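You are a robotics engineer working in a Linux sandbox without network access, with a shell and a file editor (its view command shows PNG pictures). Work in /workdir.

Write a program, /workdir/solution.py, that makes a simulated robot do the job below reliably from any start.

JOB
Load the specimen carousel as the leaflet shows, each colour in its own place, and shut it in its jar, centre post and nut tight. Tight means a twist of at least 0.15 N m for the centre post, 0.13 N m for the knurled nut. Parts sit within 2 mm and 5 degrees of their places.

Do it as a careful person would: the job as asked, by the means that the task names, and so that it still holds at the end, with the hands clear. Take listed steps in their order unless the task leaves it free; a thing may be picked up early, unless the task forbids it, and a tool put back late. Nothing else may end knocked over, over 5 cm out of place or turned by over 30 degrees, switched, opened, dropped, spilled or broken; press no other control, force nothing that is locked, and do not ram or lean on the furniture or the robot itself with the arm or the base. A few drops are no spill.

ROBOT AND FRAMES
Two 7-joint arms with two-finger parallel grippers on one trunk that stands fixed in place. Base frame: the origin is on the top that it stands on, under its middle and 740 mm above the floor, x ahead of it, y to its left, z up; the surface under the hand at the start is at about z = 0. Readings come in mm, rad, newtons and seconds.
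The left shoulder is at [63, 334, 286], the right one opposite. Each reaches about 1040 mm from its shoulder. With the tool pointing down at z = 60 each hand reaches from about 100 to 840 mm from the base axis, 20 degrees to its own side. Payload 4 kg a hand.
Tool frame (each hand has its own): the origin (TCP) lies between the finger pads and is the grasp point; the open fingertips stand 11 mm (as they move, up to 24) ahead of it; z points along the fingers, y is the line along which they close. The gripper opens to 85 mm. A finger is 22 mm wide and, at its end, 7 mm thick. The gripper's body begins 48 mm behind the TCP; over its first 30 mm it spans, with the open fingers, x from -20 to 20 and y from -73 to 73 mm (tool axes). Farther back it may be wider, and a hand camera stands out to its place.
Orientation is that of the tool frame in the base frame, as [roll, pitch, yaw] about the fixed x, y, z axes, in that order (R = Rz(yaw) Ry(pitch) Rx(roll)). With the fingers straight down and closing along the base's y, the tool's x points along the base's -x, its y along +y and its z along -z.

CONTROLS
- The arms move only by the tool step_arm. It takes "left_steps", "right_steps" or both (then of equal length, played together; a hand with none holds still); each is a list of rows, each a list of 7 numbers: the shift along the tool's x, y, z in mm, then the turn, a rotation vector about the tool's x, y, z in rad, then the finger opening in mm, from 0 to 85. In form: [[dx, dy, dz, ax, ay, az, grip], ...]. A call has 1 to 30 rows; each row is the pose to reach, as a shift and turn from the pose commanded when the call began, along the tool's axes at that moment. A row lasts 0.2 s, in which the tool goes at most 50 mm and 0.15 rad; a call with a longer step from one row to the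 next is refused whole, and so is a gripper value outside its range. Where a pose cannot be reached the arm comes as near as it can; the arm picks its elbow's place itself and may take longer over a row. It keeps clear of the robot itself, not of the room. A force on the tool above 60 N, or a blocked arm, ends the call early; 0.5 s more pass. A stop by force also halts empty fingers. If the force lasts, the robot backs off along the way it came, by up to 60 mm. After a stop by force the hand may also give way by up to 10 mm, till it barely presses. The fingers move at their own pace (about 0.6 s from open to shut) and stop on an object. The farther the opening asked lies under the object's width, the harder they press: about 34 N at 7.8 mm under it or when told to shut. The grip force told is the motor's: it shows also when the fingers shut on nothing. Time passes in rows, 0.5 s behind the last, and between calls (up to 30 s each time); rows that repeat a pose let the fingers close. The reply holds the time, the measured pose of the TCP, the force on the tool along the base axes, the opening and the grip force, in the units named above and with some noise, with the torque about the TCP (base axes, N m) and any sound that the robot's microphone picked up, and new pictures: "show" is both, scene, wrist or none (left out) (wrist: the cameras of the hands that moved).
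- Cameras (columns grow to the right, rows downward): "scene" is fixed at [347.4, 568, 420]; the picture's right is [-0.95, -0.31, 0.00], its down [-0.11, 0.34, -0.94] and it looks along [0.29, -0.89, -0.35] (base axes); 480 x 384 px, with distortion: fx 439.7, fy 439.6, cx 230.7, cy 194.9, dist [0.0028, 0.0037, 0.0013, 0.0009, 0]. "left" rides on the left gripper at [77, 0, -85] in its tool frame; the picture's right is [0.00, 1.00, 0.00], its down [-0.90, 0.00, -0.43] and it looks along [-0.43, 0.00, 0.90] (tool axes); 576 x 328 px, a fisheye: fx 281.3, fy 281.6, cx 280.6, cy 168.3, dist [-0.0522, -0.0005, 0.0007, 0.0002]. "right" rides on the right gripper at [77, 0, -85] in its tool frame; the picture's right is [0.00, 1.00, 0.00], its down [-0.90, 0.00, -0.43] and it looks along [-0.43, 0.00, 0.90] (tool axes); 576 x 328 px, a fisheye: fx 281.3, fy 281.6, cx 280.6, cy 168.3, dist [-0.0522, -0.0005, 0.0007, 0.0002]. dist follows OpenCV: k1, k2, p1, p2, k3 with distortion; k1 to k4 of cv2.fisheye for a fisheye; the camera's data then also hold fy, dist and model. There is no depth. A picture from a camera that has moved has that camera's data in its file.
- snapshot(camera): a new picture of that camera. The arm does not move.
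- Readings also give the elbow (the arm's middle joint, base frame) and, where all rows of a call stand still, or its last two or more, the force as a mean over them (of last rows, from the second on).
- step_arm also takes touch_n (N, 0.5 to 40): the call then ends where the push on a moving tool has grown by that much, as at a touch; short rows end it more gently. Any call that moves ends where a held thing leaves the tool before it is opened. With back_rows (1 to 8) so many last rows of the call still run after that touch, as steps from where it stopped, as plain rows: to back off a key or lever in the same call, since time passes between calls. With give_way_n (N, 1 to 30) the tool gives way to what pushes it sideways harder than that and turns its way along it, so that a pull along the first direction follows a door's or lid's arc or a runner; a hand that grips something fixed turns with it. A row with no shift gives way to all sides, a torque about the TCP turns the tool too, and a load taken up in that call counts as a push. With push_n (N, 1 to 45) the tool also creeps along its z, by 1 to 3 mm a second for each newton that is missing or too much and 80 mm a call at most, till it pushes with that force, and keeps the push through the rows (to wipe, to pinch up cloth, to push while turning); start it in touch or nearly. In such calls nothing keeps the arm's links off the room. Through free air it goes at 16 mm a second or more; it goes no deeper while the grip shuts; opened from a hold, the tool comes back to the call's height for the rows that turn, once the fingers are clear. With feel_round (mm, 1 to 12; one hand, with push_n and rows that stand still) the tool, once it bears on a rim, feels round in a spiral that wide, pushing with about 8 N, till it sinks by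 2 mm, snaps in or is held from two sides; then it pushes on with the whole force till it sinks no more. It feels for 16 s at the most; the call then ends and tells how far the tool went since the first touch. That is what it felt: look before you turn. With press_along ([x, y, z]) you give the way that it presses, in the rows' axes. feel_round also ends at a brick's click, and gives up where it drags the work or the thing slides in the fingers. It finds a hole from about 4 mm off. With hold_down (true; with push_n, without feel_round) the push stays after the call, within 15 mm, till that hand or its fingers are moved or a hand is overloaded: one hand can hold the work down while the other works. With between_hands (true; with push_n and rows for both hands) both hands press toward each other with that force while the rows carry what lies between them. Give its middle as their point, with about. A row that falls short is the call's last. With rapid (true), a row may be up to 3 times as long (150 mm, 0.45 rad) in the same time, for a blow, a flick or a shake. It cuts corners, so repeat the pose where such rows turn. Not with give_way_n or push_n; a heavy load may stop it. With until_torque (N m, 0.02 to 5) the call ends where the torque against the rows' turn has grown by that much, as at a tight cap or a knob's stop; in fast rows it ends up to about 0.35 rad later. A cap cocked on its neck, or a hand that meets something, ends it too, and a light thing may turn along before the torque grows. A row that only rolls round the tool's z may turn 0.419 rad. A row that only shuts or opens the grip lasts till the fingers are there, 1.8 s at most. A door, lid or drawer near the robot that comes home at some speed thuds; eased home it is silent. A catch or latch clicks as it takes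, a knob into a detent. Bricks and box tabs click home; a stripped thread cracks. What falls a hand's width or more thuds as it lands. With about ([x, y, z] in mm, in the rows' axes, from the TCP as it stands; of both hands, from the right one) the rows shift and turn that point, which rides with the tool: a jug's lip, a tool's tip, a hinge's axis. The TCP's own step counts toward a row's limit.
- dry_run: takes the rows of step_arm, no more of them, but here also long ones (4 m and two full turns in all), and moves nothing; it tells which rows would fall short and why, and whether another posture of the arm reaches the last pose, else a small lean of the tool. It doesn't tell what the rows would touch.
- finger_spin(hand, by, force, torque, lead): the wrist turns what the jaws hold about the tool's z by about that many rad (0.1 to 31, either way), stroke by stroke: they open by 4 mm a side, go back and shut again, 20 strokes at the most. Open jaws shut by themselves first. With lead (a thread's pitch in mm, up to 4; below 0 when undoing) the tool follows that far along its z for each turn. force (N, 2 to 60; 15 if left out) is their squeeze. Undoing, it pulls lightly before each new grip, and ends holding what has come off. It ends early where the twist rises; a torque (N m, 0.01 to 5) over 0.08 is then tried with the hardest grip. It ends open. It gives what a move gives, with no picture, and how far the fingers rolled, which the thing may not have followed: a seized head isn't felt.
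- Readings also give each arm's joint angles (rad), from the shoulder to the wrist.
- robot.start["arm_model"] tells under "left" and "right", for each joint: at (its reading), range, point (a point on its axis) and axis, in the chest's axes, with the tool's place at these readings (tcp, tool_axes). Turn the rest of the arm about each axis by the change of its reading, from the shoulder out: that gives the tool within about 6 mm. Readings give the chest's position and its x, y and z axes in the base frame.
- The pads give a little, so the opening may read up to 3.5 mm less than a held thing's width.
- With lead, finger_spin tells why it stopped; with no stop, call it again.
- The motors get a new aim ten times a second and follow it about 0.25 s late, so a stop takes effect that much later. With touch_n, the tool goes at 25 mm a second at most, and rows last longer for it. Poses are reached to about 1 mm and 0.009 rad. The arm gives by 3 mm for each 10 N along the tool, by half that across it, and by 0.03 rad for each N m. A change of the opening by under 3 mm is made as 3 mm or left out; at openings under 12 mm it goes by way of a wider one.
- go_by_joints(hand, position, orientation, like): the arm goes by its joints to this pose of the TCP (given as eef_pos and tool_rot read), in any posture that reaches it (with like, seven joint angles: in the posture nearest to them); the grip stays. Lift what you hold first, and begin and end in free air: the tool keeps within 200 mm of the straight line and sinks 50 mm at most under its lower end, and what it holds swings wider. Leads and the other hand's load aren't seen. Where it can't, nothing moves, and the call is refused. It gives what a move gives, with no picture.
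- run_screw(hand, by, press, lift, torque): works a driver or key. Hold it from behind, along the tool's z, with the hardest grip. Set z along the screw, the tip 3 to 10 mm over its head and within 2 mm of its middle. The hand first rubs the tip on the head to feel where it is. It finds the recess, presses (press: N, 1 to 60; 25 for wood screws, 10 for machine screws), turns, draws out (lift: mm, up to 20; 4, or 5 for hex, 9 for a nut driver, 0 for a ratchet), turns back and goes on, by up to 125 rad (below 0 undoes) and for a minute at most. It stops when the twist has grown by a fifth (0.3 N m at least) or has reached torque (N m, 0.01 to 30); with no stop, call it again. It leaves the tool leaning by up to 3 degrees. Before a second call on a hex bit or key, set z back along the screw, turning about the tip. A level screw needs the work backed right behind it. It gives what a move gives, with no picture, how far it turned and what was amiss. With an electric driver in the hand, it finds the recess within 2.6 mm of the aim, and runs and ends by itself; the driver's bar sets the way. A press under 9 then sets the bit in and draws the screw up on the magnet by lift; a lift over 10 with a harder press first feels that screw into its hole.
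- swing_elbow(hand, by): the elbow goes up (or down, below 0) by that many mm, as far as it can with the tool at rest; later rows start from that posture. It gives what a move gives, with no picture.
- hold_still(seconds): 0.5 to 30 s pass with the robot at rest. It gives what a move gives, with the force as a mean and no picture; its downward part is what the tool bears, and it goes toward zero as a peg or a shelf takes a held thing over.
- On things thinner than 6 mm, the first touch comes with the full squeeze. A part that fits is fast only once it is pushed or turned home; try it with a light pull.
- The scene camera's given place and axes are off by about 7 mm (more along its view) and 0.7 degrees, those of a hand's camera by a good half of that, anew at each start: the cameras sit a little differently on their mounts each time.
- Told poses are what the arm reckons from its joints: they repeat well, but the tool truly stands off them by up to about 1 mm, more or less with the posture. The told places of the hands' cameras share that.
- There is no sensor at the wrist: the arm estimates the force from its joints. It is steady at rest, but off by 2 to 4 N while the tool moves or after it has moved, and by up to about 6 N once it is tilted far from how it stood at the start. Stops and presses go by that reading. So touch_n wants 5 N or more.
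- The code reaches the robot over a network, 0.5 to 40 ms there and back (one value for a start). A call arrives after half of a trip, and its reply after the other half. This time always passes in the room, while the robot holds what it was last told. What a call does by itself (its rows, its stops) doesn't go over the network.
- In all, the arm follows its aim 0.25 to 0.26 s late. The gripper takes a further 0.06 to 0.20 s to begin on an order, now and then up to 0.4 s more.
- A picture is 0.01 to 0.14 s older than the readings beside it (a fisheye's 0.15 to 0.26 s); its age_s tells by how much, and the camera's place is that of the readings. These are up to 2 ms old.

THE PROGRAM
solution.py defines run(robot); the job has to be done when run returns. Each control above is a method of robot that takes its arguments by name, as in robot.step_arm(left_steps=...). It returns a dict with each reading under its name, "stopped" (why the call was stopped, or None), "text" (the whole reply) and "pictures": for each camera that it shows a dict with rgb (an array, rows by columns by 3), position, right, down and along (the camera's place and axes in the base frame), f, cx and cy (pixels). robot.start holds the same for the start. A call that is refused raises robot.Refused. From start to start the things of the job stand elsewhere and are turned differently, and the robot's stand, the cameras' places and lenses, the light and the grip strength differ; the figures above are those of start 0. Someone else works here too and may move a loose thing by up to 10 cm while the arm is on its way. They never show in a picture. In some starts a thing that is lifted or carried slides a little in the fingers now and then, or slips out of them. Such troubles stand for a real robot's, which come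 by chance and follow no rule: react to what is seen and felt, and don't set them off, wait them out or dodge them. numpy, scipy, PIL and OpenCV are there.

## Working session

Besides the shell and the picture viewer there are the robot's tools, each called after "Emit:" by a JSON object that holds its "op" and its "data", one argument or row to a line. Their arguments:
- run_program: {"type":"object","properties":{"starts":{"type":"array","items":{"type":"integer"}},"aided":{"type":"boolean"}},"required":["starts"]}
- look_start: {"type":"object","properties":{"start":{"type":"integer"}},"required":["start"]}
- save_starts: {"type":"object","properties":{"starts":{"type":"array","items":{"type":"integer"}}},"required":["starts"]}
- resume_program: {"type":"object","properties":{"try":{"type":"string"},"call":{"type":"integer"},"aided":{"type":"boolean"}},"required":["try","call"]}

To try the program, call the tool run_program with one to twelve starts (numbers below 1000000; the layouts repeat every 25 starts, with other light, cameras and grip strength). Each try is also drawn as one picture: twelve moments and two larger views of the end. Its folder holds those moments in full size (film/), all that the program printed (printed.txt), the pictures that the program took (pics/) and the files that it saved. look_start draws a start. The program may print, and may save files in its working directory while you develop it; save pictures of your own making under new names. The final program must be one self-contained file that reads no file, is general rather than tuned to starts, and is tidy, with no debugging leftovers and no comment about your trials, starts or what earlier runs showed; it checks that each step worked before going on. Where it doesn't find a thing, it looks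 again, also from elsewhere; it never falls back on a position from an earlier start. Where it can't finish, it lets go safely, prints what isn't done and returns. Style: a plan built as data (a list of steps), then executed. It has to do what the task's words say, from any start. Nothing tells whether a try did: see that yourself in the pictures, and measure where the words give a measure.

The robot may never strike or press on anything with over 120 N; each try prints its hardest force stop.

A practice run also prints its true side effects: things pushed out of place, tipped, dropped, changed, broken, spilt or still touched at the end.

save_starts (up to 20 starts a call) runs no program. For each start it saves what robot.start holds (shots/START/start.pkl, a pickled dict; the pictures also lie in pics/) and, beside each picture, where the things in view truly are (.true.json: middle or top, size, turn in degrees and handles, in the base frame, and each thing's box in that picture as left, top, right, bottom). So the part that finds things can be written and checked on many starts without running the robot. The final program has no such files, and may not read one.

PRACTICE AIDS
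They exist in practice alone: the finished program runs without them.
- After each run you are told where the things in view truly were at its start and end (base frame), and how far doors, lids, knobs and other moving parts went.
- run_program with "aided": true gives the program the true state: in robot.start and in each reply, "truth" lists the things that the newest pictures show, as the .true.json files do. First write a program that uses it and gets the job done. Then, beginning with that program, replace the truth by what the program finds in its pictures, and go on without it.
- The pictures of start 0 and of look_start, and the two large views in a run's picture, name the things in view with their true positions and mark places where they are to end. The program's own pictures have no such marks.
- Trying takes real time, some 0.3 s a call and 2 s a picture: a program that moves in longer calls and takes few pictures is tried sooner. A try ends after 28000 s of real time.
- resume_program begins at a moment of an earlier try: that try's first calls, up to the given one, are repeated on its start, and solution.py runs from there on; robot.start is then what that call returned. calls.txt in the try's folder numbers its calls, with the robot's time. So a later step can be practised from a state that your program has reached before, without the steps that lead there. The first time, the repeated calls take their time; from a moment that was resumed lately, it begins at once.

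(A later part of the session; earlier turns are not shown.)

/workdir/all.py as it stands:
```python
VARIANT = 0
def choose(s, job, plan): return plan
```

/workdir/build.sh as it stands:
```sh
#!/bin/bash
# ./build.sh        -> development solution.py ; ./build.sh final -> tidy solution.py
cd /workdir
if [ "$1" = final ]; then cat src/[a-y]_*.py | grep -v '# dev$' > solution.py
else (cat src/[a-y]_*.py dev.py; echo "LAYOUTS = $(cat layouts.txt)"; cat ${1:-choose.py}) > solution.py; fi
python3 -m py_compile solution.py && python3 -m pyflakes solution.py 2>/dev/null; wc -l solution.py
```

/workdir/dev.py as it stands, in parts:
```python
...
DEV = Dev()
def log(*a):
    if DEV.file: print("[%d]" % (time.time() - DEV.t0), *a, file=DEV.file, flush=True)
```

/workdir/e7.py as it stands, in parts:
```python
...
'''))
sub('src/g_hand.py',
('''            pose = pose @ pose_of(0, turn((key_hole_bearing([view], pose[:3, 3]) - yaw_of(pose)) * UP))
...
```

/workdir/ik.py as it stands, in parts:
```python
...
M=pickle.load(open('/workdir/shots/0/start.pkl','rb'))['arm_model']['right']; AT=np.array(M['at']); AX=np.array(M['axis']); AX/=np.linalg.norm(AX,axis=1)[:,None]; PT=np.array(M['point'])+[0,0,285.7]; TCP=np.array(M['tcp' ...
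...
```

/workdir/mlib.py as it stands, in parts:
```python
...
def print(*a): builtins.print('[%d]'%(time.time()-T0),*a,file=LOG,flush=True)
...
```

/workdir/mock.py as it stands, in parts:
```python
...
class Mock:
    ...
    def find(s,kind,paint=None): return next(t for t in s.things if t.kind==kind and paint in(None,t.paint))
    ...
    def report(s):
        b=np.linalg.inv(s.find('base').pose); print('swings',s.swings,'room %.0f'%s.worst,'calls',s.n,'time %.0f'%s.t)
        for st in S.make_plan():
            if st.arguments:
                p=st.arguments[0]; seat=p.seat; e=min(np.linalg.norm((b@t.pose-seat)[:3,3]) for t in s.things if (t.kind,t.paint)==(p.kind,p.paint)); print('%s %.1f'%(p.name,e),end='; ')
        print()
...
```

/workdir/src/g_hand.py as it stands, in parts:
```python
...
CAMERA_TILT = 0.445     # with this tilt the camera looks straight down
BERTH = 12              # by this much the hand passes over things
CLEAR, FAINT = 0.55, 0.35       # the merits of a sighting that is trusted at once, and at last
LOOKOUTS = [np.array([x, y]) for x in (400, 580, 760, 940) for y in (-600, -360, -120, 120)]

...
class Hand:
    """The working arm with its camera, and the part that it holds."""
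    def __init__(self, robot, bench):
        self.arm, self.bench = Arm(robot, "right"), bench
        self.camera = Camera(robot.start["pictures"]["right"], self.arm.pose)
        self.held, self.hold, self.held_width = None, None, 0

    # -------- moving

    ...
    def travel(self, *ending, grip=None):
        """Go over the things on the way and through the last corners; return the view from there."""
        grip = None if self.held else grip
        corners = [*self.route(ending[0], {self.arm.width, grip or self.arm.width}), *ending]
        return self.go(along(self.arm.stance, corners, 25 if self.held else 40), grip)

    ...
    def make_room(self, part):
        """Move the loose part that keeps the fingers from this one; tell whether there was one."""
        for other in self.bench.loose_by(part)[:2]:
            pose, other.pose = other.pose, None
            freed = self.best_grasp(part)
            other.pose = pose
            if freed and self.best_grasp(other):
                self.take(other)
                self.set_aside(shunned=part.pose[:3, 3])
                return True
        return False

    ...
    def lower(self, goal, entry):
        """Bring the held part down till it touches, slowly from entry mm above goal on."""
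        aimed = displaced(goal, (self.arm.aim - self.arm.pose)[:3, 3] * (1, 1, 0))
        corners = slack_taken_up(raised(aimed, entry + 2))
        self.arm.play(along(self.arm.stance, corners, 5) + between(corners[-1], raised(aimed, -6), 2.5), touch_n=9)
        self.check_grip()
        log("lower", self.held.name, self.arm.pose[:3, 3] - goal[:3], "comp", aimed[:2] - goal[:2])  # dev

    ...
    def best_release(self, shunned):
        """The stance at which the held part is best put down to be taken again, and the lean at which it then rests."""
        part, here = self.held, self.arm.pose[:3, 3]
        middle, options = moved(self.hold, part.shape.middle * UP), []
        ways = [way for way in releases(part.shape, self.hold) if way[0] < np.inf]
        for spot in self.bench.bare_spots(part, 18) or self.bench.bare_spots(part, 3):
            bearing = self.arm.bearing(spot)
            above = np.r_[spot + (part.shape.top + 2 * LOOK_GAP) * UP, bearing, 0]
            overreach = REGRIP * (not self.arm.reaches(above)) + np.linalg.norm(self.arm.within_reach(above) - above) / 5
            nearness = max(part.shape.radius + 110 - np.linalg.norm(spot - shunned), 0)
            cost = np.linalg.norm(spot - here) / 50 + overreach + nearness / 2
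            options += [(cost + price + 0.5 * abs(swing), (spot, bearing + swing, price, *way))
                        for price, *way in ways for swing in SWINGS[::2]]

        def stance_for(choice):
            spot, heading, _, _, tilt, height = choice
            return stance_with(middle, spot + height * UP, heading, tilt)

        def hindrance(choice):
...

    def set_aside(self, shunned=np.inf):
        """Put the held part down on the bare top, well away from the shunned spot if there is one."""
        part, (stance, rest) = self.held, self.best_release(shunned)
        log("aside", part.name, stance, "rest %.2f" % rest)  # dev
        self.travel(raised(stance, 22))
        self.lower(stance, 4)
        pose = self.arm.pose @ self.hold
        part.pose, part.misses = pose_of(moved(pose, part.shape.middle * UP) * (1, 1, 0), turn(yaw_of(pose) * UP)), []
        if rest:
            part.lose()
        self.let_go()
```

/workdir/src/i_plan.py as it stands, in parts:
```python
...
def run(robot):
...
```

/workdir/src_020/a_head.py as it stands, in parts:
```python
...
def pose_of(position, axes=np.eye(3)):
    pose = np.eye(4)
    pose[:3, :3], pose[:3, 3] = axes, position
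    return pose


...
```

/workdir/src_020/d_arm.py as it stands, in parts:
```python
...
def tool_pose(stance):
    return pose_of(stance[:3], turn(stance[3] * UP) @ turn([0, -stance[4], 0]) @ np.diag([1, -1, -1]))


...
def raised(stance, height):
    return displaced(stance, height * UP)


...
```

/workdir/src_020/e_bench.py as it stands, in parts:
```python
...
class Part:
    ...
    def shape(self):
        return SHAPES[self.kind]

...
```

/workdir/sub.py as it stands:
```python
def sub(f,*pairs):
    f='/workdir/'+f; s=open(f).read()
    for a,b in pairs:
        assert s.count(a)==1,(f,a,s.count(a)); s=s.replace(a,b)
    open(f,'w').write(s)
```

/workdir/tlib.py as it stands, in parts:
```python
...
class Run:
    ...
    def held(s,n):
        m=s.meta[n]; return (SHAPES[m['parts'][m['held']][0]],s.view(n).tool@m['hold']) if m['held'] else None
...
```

View /workdir/v/m1.png

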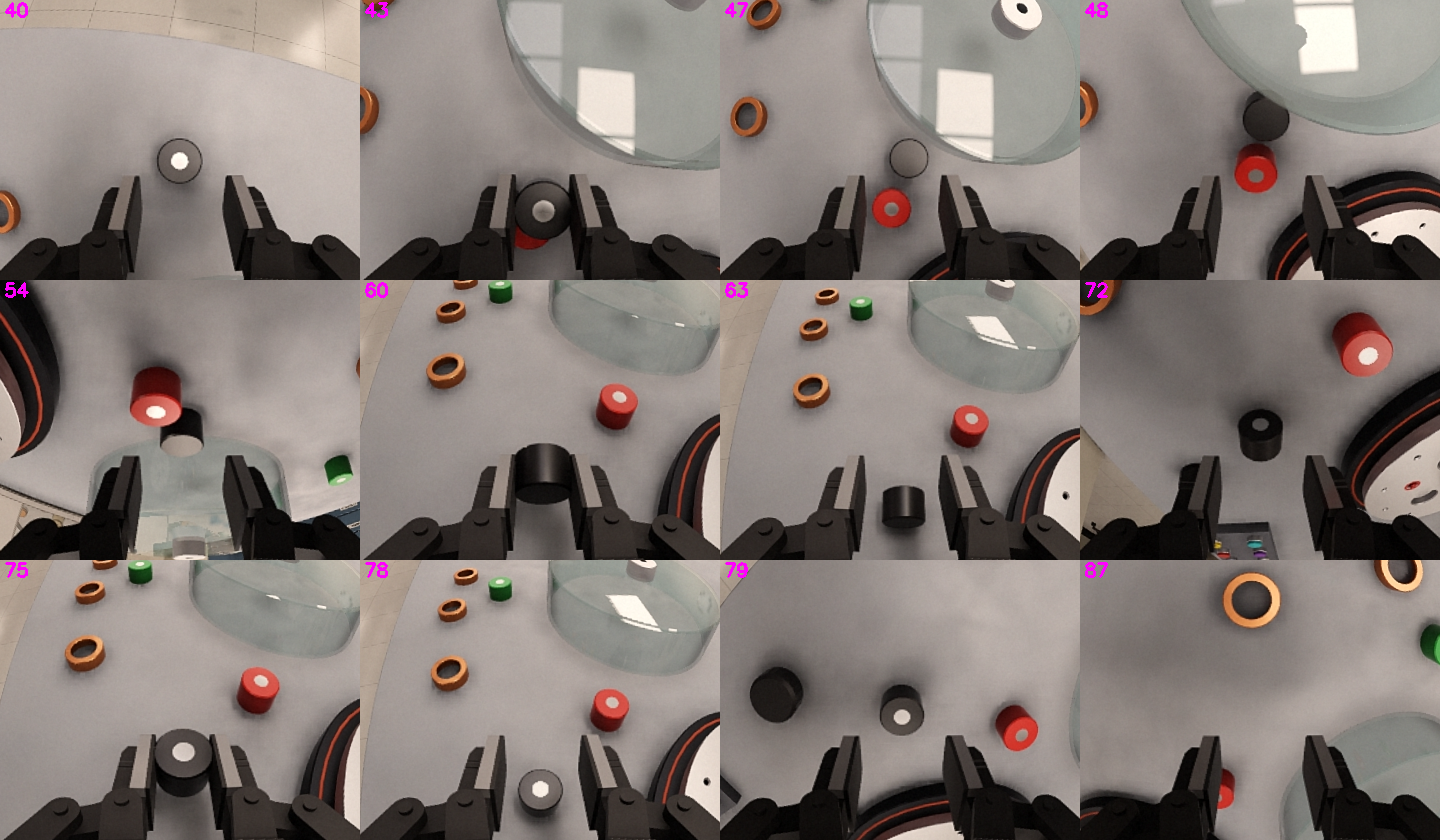

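```bash
cd /workdir && python3 - <<'EOF'
import glob,re,numpy as np
rows=[]
for f in sorted(glob.glob('runs/01[5-9]_*/log.txt')):
    pend=None
    for l in open(f):
        m=re.match(r'\[\d+\] aside (.*?) \[.*rest (\S+)',l)
        if m: pend=m.groups(); continue
        if '=== STEP' in l: pend=None
        m=re.match(r'\[\d+\] lower (.*?) \[(.*?)\]',l)
        if m and pend:
            rows.append((float(m[2].split()[2]),pend[0],pend[1],f.split('/')[1])); pend=None
z=np.array([r[0] for r in rows]); print(len(z),np.percentile(z,[0,5,50,95,99,100]).round(1))
for r in sorted(rows)[-10:]: print(r)
EOF
sed -n 165,200p mock.py | cut -c1-260; grep -n "touch_n" mock.py | cut -c1-220
```

```text
341 [-2.3 -1.2 -0.1  1.7  4.1  6.9]
(2.7, 'centre post', '0.00', '018_start14')
(2.79, 'red mount', '0.00', '018_start21')
(3.1, 'knurled nut', '0.00', '019_start10')
(3.4, 'black mount', '0.00', '019_start2')
(3.59, 'black mount', '0.00', '016_start502')
(3.76, 'white stub', '0.82', '018_start19')
(4.38, 'yellow stub', '0.82', '015_start8')
(4.53, 'centre post', '0.00', '018_start13')
(5.47, 'orange stub', '0.82', '015_start11')
(6.9, 'red mount', '0.00', '016_start502')
        t=s.find(kind,paint); M=S.pose_of(t.pose[:3,3]+np.r_[shift,0],S.turn(angle*S.UP))@S.pose_of(-t.pose[:3,3])
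        for o in s.things:
            if o is t or (o is not s.held and o.pose[2,3]>5 and t.shape.radial(S.moved(np.linalg.inv(t.pose),o.pose[:3,3]))<t.shape.drums[0][0] and kind in('rack','base') and o.kind!=kind): o._new=M@o.pose
        for o in s.things: o.pose=o.__dict__.pop('_new',o.pose)
        print('MOCK shove',kind,shift)
    return f
rk=lambda x,y:(lambda s:S.moved(s.find('rack').pose,[x,y,0])); bs=lambda x,y:(lambda s:s.find('base').pose[:3,3]+(x,y,0))
SCEN={'none':({},None),
 'stubs':({('kind','stub','yellow'):drop(180,bs(-20,170)),('kind','stub','black'):drop(97,bs(20,130)),('kind','stub','orange'):drop(47,bs(-60,150)),('kind','stub','blue'):drop(97,bs(0,-66)),('kind','stub','white'):drop(180,bs(0,106))},('plate','stub')),
 'edge':({('kind','stub','yellow'):drop(97,rk(0,55),lambda s:S.yaw_of(s.find('rack').pose)),('kind','stub','black'):drop(97,rk(30,-56),lambda s:S.yaw_of(s.find('rack').pose)+.8),('kind','stub','orange'):drop(180,rk(24,0)),('kind','stub','blue'):drop(47,rk(-72,
 'parts':({('kind','post','brass'):drop(90,bs(150,90)),('kind','mount','black'):drop(90,bs(170,40)),('kind','mount','red'):drop(180,bs(200,120)),('kind','collar','copper'):drop(180,bs(140,30))},('plate','post','mount','collar')),
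 'top':({('kind','nut','black'):drop(180,bs(140,80)),('kind','lid','white'):drop(0,bs(210,-180)),('kind','plate','white'):drop(0,bs(-170,150))},('plate','post','lid','nut')),
 'prop':({('kind','lid','white'):prop(160,30),('kind','plate','white'):prop(150,15)},('plate','post','lid')),
 'moves':({17:shove('base',None,(70,50),.4),42:shove('rack',None,(40,60),.3)},('plate','stub')),
}
SCEN['full']=(SCEN['stubs'][0],None)
SCEN['fullmoves']=(SCEN['moves'][0],None)
if __name__=='__main__':
    name=sys.argv[2] if len(sys.argv)>2 else 'none'; D='/tmp/mock/'+name; os.makedirs(D,exist_ok=True); os.chdir(D); ev,kinds=SCEN[name]
    if kinds: S.choose=lambda s,job,plan:[st for st in plan if not st.arguments or st.arguments[0].kind in kinds]
    m=Mock(int(sys.argv[1]),ev); t0=time.time(); S.run(m); m.report(); print('real %.0f'%(time.time()-t0))
104:    def step_arm(s,left_steps=None,right_steps=None,show=None,touch_n=None,**kw):
117:                if under>.5 and touch_n:
```

```bash
cd /workdir && cp -r src src_021 && cat > e8.py <<'EOF'
from sub import sub
sub('src/g_hand.py',
('''BERTH = 12              # by this much the hand passes over things
''','''BERTH = 12              # by this much the hand passes over things
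EARLY = 7.5             # a part that touches so far above the top stands on something else
'''),
('''                self.set_aside(shunned=part.pose[:3, 3])
''','''                self.set_aside(part.pose[:3, 3])
'''),
('''            nearness = max(part.shape.radius + 110 - np.linalg.norm(spot - shunned), 0)
''','''            nearness = sum(max(part.shape.radius + 110 - np.linalg.norm((spot - other)[:2]), 0) for other in shunned)
'''),
('''    def set_aside(self, shunned=np.inf):
        """Put the held part down on the bare top, well away from the shunned spot if there is one."""
        part, (stance, rest) = self.held, self.best_release(shunned)
        log("aside", part.name, stance, "rest %.2f" % rest)  # dev
        self.travel(raised(stance, 22))
        self.lower(stance, 4)
        pose = self.arm.pose @ self.hold
''','''    def set_aside(self, *shunned):
        """Put the held part down on the bare top, well away from the shunned spots; if the place is taken, try another."""
        for _ in range(2):
            stance, rest = self.best_release(shunned)
            log("aside", self.held.name, stance, "rest %.2f" % rest)  # dev
            self.travel(raised(stance, 22))
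            self.lower(stance, 4)
            if self.arm.pose[2, 3] < stance[2] + EARLY:
                break
            shunned += (stance[:3],)
        part, pose = self.held, self.arm.pose @ self.hold
'''))
EOF
python3 e8.py && grep -n "set_aside(\|best_release(" src/*.py && sed -n 104,128p mock.py | cut -c1-240
```

```text
src/g_hand.py:176:                self.set_aside(part.pose[:3, 3])
src/g_hand.py:289:    def best_release(self, shunned):
src/g_hand.py:320:    def set_aside(self, *shunned):
src/g_hand.py:323:            stance, rest = self.best_release(shunned)
src/h_job.py:92:            hand.set_aside()
src/h_job.py:113:            return hand.set_aside()
src/h_job.py:126:                hand.set_aside()
src/h_job.py:130:            goal = hand.set_aside() if heading is None else self.aim(part, heading)
src/h_job.py:193:            self.hand.set_aside()
src/h_job.py:201:            hand.set_aside()
    def step_arm(s,left_steps=None,right_steps=None,show=None,touch_n=None,**kw):
        side,rows=('left',left_steps) if left_steps else('right',right_steps); T0=s.tool[side]; assert 1<=len(rows)<=30; prev=np.zeros(7); s.t+=.5
        for r in np.array(rows):
            da=(Rot.from_rotvec(r[3:6])*Rot.from_rotvec(prev[3:6]).inv()).as_rotvec(); roll=np.linalg.norm(da[:2])<1e-3 and np.linalg.norm((r-prev)[:3])<1e-3
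            if np.linalg.norm((r-prev)[:3])>50 or np.linalg.norm(da)>(.419 if roll else .15): raise s.Refused('step too long %s'%(r-prev))
            prev=r; s.t+=.2; before=s.tool[side]; s.tool[side]=T0@S.pose_of(r[:3],S.turn(r[3:6]))
            if side=='left': continue
            s.follow()
            if s.held:
                s.held.pose=s.tool[side]@s.hold; under=s.floor(s.held)-s.held.pose[2,3]; s.since+=1
                if s.held.kind in('post','nut') and under>-1.5 and roll:
                    s.turns+=da[2]/6.283
                    if s.turns>4.1 and 'until_torque' in kw: return s.reply('torque grown',show)
                if under>.5 and touch_n:
                    s.tool[side][2,3]+=under; s.held.pose[2,3]+=under; return s.reply("the commanded pose now lies on the row's line",show)
                f=s.events.get(('lift',s.lifts))
                f=f or s.events.get(('kind',s.held.kind,s.held.paint)) 
                if f and s.since==6:
                    s.events.pop(('kind',s.held.kind,s.held.paint),0)
                    t=s.held; f(s,t)
                    if not s.held: s.w=0; return s.reply('the held thing left the tool',show)
            s.jaw(r[6]); pts=S.moved(s.tool[side],S.hand_points(round(s.w)))
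            if s.held: pts2=S.moved(s.held.pose,S.part_points(s.held.shape))
            for t in s.things:
                if t is not s.held and np.linalg.norm((t.pose-s.tool[side])[:3,3])<220:
```

```bash
cd /workdir && ./build.sh all.py && cat > mock_under.py <<'EOF'
# another part is moved right under the first two spots chosen for a put-down (one per set_aside call)
import sys,os,numpy as np
import mock as M
S=M.S
os.makedirs('/tmp/mock/under',exist_ok=True); os.chdir('/tmp/mock/under')
S.choose=lambda s,job,plan:[st for st in plan if not st.arguments or st.arguments[0].kind in('plate','post','mount','collar')]
m=M.Mock(int(sys.argv[1]),{}); old=S.Hand.best_release; left=[('nut','black')]
def best_release(self,shunned):
    stance,rest=old(self,shunned)
    spot=(S.tool_pose(stance)@self.hold)[:3,3]
    print('release',self.held.name,spot.round(),'shunned',len(shunned))
    if left and not shunned:
        t=m.find(*left.pop()); t.pose=S.pose_of(np.r_[spot[:2]+(4,3),0]); print('MOCK moved',t.kind,'under it')
    return stance,rest
S.Hand.best_release=best_release
S.run(m); m.report()
EOF
(OMP_NUM_THREADS=1 timeout 500 python3 -u mock_under.py 3 > /tmp/m7.txt 2>&1 &  OMP_NUM_THREADS=1 timeout 550 python3 -u mock.py 5 parts > /tmp/m3.txt 2>&1; wait; uniq -c /tmp/m7.txt | tail -12 | cut -c1-260; echo ----; uniq -c /tmp/m3.txt | tail -14 | cut -c1-260); grep -h "aside\|lower" /tmp/mock/under/log.txt | sed -n 3,8p | cut -c1-140
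```

```text
1896 solution.py
      1 MOCK hand hits nut black call 44
      1 release green mount [ 765. -396.    0.] shunned 0
      4 MOCK hand hits nut black call 55
      1 MOCK hand hits nut black call 56
      1 MOCK hand hits nut black call 59
      1 MOCK hand hits nut black call 60
      1 release black mount's collar [ 765. -396.    0.] shunned 0
      4 MOCK hand hits nut black call 69
      1 put the black mount's collar in its place: the black mount's collar is nowhere to be seen
      1 Not done: put the black mount's collar in its place; put the red mount's collar in its place; put the green mount's collar in its place
      1 swings 1 room 21 calls 152 time 444
      1 plate 0.0; centre post 0.1; black mount 0.1; red mount 0.1; green mount 0.0; black mount's collar 212.9; red mount's collar 187.6; green mount's collar 238.9; yellow stub 242.7; black stub 227.3; orange stub 291.1; blue stub 232.7; white stub 404.3; re
----
      1 put the black mount in its place: the black mount slipped out of the fingers
      1 MOCK release mount black lean 90 -> 90 fall -0.0 [ 730. -295.   12.]
      1 MOCK release mount black lean 6 -> 0 fall 0.0 [ 730. -295.    9.]
      1 MOCK drop mount red 180 [ 780. -205.    0.]
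      1 put the red mount in its place: the red mount slipped out of the fingers
      1 MOCK release mount red lean 90 -> 90 fall -0.0 [ 730. -265.   12.]
      1 MOCK release mount red lean 6 -> 0 fall 0.0 [ 730. -265.    9.]
      1 MOCK drop collar copper 180 [ 720. -295.    0.]
      1 put the black mount's collar in its place: the black mount's collar slipped out of the fingers
      1 MOCK release collar copper lean 90 -> 90 fall -0.0 [ 720. -295.   15.]
      1 The carousel is loaded and shut in its jar.
      1 swings 3 room 20 calls 206 time 547
      1 plate 0.0; centre post 0.0; black mount 0.1; red mount 0.1; green mount 0.1; black mount's collar 0.0; red mount's collar 0.1; green mount's collar 0.1; yellow stub 270.9; black stub 213.3; orange stub 180.2; blue stub 353.1; white stub 285.6; red stub
      1 real 138
[32] lower centre post [ 0.04 -0.02 -0.04] comp [ 0.01 -0.04]
[33] lower black mount [0.03 0.07 0.02] comp [0.   0.03]
[34] aside red mount [ 763.87 -395.95   27.     -0.09    0.16] rest 0.00
[34] lower red mount [-0.07  0.05 -0.  ] comp [-0.02  0.04]
[34] lower red mount [ 0.01 -0.03 -0.02] comp [0.04 0.01]
[36] aside green mount [ 761.2  -395.7    28.     -0.09    0.47] rest 0.00
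```

```bash
cd /workdir && grep -n -A12 "def floor" mock.py | cut -c1-240; cat > e9.py <<'EOF'
from sub import sub
sub('src/g_hand.py',
('''        self.held, self.hold, self.held_width = None, None, 0
''','''        self.held, self.hold, self.held_width = None, None, 0
        self.occupied = []      # the spots at which a part that was to be put down touched something unforeseen
'''),
('''            stance, rest = self.best_release(shunned)
''','''            stance, rest = self.best_release([*shunned, *self.occupied])
'''),
('''            shunned += (stance[:3],)
''','''            self.occupied.append(stance[:3])
'''))
EOF
python3 e9.py; sed -n '/def best_release/,$p' src/g_hand.py
```

```text
70:    def floor(s,t):
71-        "height of t's origin when it rests where it is"
72-        b=s.find('base').pose; rel=S.moved(np.linalg.inv(b),t.pose[:3,3])
73-        if t.pose[2,2]<.98: return s.level(t)-min(S.moved(S.pose_of([0,0,0],t.pose[:3,:3]),S.part_points(t.shape))[:,2])
74-        for st in S.make_plan():
75-            if st.arguments and st.arguments[0].kind==t.kind and np.linalg.norm(st.arguments[0].seat[:2,3]-rel[:2])<3:
76-                return st.arguments[0].seat[2,3]+(max(0,st.arguments[1].length-s.turns*st.arguments[1].pitch) if t.kind in('post','nut') else 0)
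77-        inhole=np.linalg.norm(S.moved(s.find('rack').pose,s.holes)[:,:2]-t.pose[:2,3],axis=1).min()<2
78-        return s.level(t)+(8 if t.kind=='stub' and not inhole else 0)
79-    def settle(s,t):
80-        lean=np.degrees(np.arccos(np.clip(t.pose[2,2],-1,1))); c=S.moved(t.pose,t.shape.middle*S.UP)
81-        rest=0 if lean<11 and (t.kind!='stub' or s.floor(t) in(12,30)) else min(t.shape.rests,key=lambda r:abs(r-lean))
82-        print('MOCK release',t.kind,t.paint,'lean %.0f -> %d'%(lean,rest),'fall %.1f'%(t.pose[2,3]-s.floor(t)),c.round()) if rest or lean>3 else 0
    def best_release(self, shunned):
        """The stance at which the held part is best put down to be taken again, and the lean at which it then rests."""
        part, here = self.held, self.arm.pose[:3, 3]
        middle, options = moved(self.hold, part.shape.middle * UP), []
        ways = [way for way in releases(part.shape, self.hold) if way[0] < np.inf]
        for spot in self.bench.bare_spots(part, 18) or self.bench.bare_spots(part, 3):
            bearing = self.arm.bearing(spot)
            above = np.r_[spot + (part.shape.top + 2 * LOOK_GAP) * UP, bearing, 0]
            overreach = REGRIP * (not self.arm.reaches(above)) + np.linalg.norm(self.arm.within_reach(above) - above) / 5
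            nearness = sum(max(part.shape.radius + 110 - np.linalg.norm((spot - other)[:2]), 0) for other in shunned)
            cost = np.linalg.norm(spot - here) / 50 + overreach + nearness / 2
            options += [(cost + price + 0.5 * abs(swing), (spot, bearing + swing, price, *way))
                        for price, *way in ways for swing in SWINGS[::2]]

        def stance_for(choice):
            spot, heading, _, _, tilt, height = choice
            return stance_with(middle, spot + height * UP, heading, tilt)

        def hindrance(choice):
            spot, _, price, rest, _, _ = choice
            cost = self.release_crowding(stance_for(choice))
            if rest and cost < np.inf:
                trial = resting(part.shape, spot, rest, heading_of(tool_pose(stance_for(choice)) @ self.hold))
                cost += 4 * (self.best_grasp(replace(part, pose=trial, misses=[]), price - 2) is None)
            return cost

        choice = cheapest(options, hindrance)
        if choice is None:
            raise Trouble(f"there is no room to put the {part.name} down")
        return stance_for(choice), choice[3]

    def set_aside(self, *shunned):
        """Put the held part down on the bare top, well away from the shunned spots; if the place is taken, try another."""
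        for _ in range(2):
            stance, rest = self.best_release([*shunned, *self.occupied])
            log("aside", self.held.name, stance, "rest %.2f" % rest)  # dev
            self.travel(raised(stance, 22))
            self.lower(stance, 4)
            if self.arm.pose[2, 3] < stance[2] + EARLY:
                break
            self.occupied.append(stance[:3])
        part, pose = self.held, self.arm.pose @ self.hold
        part.pose, part.misses = pose_of(moved(pose, part.shape.middle * UP) * (1, 1, 0), turn(yaw_of(pose) * UP)), []
        if rest:
            part.lose()
        self.let_go()
```

```bash
cd /workdir && ./build.sh all.py && python3 - <<'EOF'
s=open('/workdir/mock_under.py').read()
s=s.replace("S.run(m)","""oldfloor=M.Mock.floor
def floor(s,t):
    n=s.find('nut','black'); near=t is not n and np.linalg.norm((n.pose-t.pose)[:2,3])<n.shape.radius+t.shape.radius-2
    return oldfloor(s,t)+(14.3 if near else 0)
M.Mock.floor=floor
S.run(m)""")
open('/workdir/mock_under.py','w').write(s)
EOF
(OMP_NUM_THREADS=1 timeout 500 python3 -u mock_under.py 3 > /tmp/m7.txt 2>&1 &  OMP_NUM_THREADS=1 timeout 550 python3 -u mock.py 4 none > /tmp/m3.txt 2>&1; wait; uniq -c /tmp/m7.txt | tail -14 | cut -c1-220; echo ----; uniq -c /tmp/m3.txt | tail -5 | cut -c1-420); grep -h "aside\|lower" /tmp/mock/under/log.txt | sed -n 5,10p | cut -c1-140
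```

```text
1897 solution.py
      1 release red mount [ 765. -396.   -0.] shunned 0
      1 MOCK moved nut under it
      1 release red mount [ 645. -426.   -0.] shunned 1
      1 release green mount [ 645. -486.    0.] shunned 1
      1 release black mount's collar [ 705. -276.    0.] shunned 1
      1 release red mount's collar [ 705. -276.    0.] shunned 1
      1 The carousel is loaded and shut in its jar.
      1 swings 1 room 40 calls 103 time 337
      1 plate 0.0; centre post 0.1; black mount 0.1; red mount 0.0; green mount 0.0; black mount's collar 0.1; red mount's collar 0.1; green mount's collar 0.0; yellow stub 242.7; black stub 227.3; orange stub 291.1; blu
----
      1 The carousel is loaded and shut in its jar.
      1 swings 1 room 22 calls 188 time 736
      1 plate 0.0; centre post 0.1; black mount 0.0; red mount 0.1; green mount 0.1; black mount's collar 0.0; red mount's collar 0.1; green mount's collar 0.0; yellow stub 1.2; black stub 1.2; orange stub 1.3; blue stub 1.2; white stub 1.3; red stub 1.4; teal stub 1.3; pink stub 1.3; green stub 1.2; purple stub 1.2; lid 0.0; knurled nut 0.1; 
      1 real 60
[34] aside red mount [ 763.87 -395.95   27.     -0.09    0.16] rest 0.00
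[34] lower red mount [-0.07  1.25 14.3 ] comp [-0.02  0.04]
[34] aside red mount [ 643.88 -425.87   27.     -0.16    0.16] rest 0.00
[34] lower red mount [-0.08 -0.03 -0.  ] comp [-0.02  0.55]
[35] lower red mount [0.03 0.04 0.04] comp [0.03 0.23]
[36] aside green mount [ 642.77 -482.88   28.     -0.95    0.47] rest 0.00
```

```bash
cd /workdir && ./build.sh final && python3 lint.py | head -3; grep -c "log(\|DEV" solution.py; cp solution.py final_v3.py
```

```text
1826 solution.py
once only: []
undefined: set()
long lines: []
0
```

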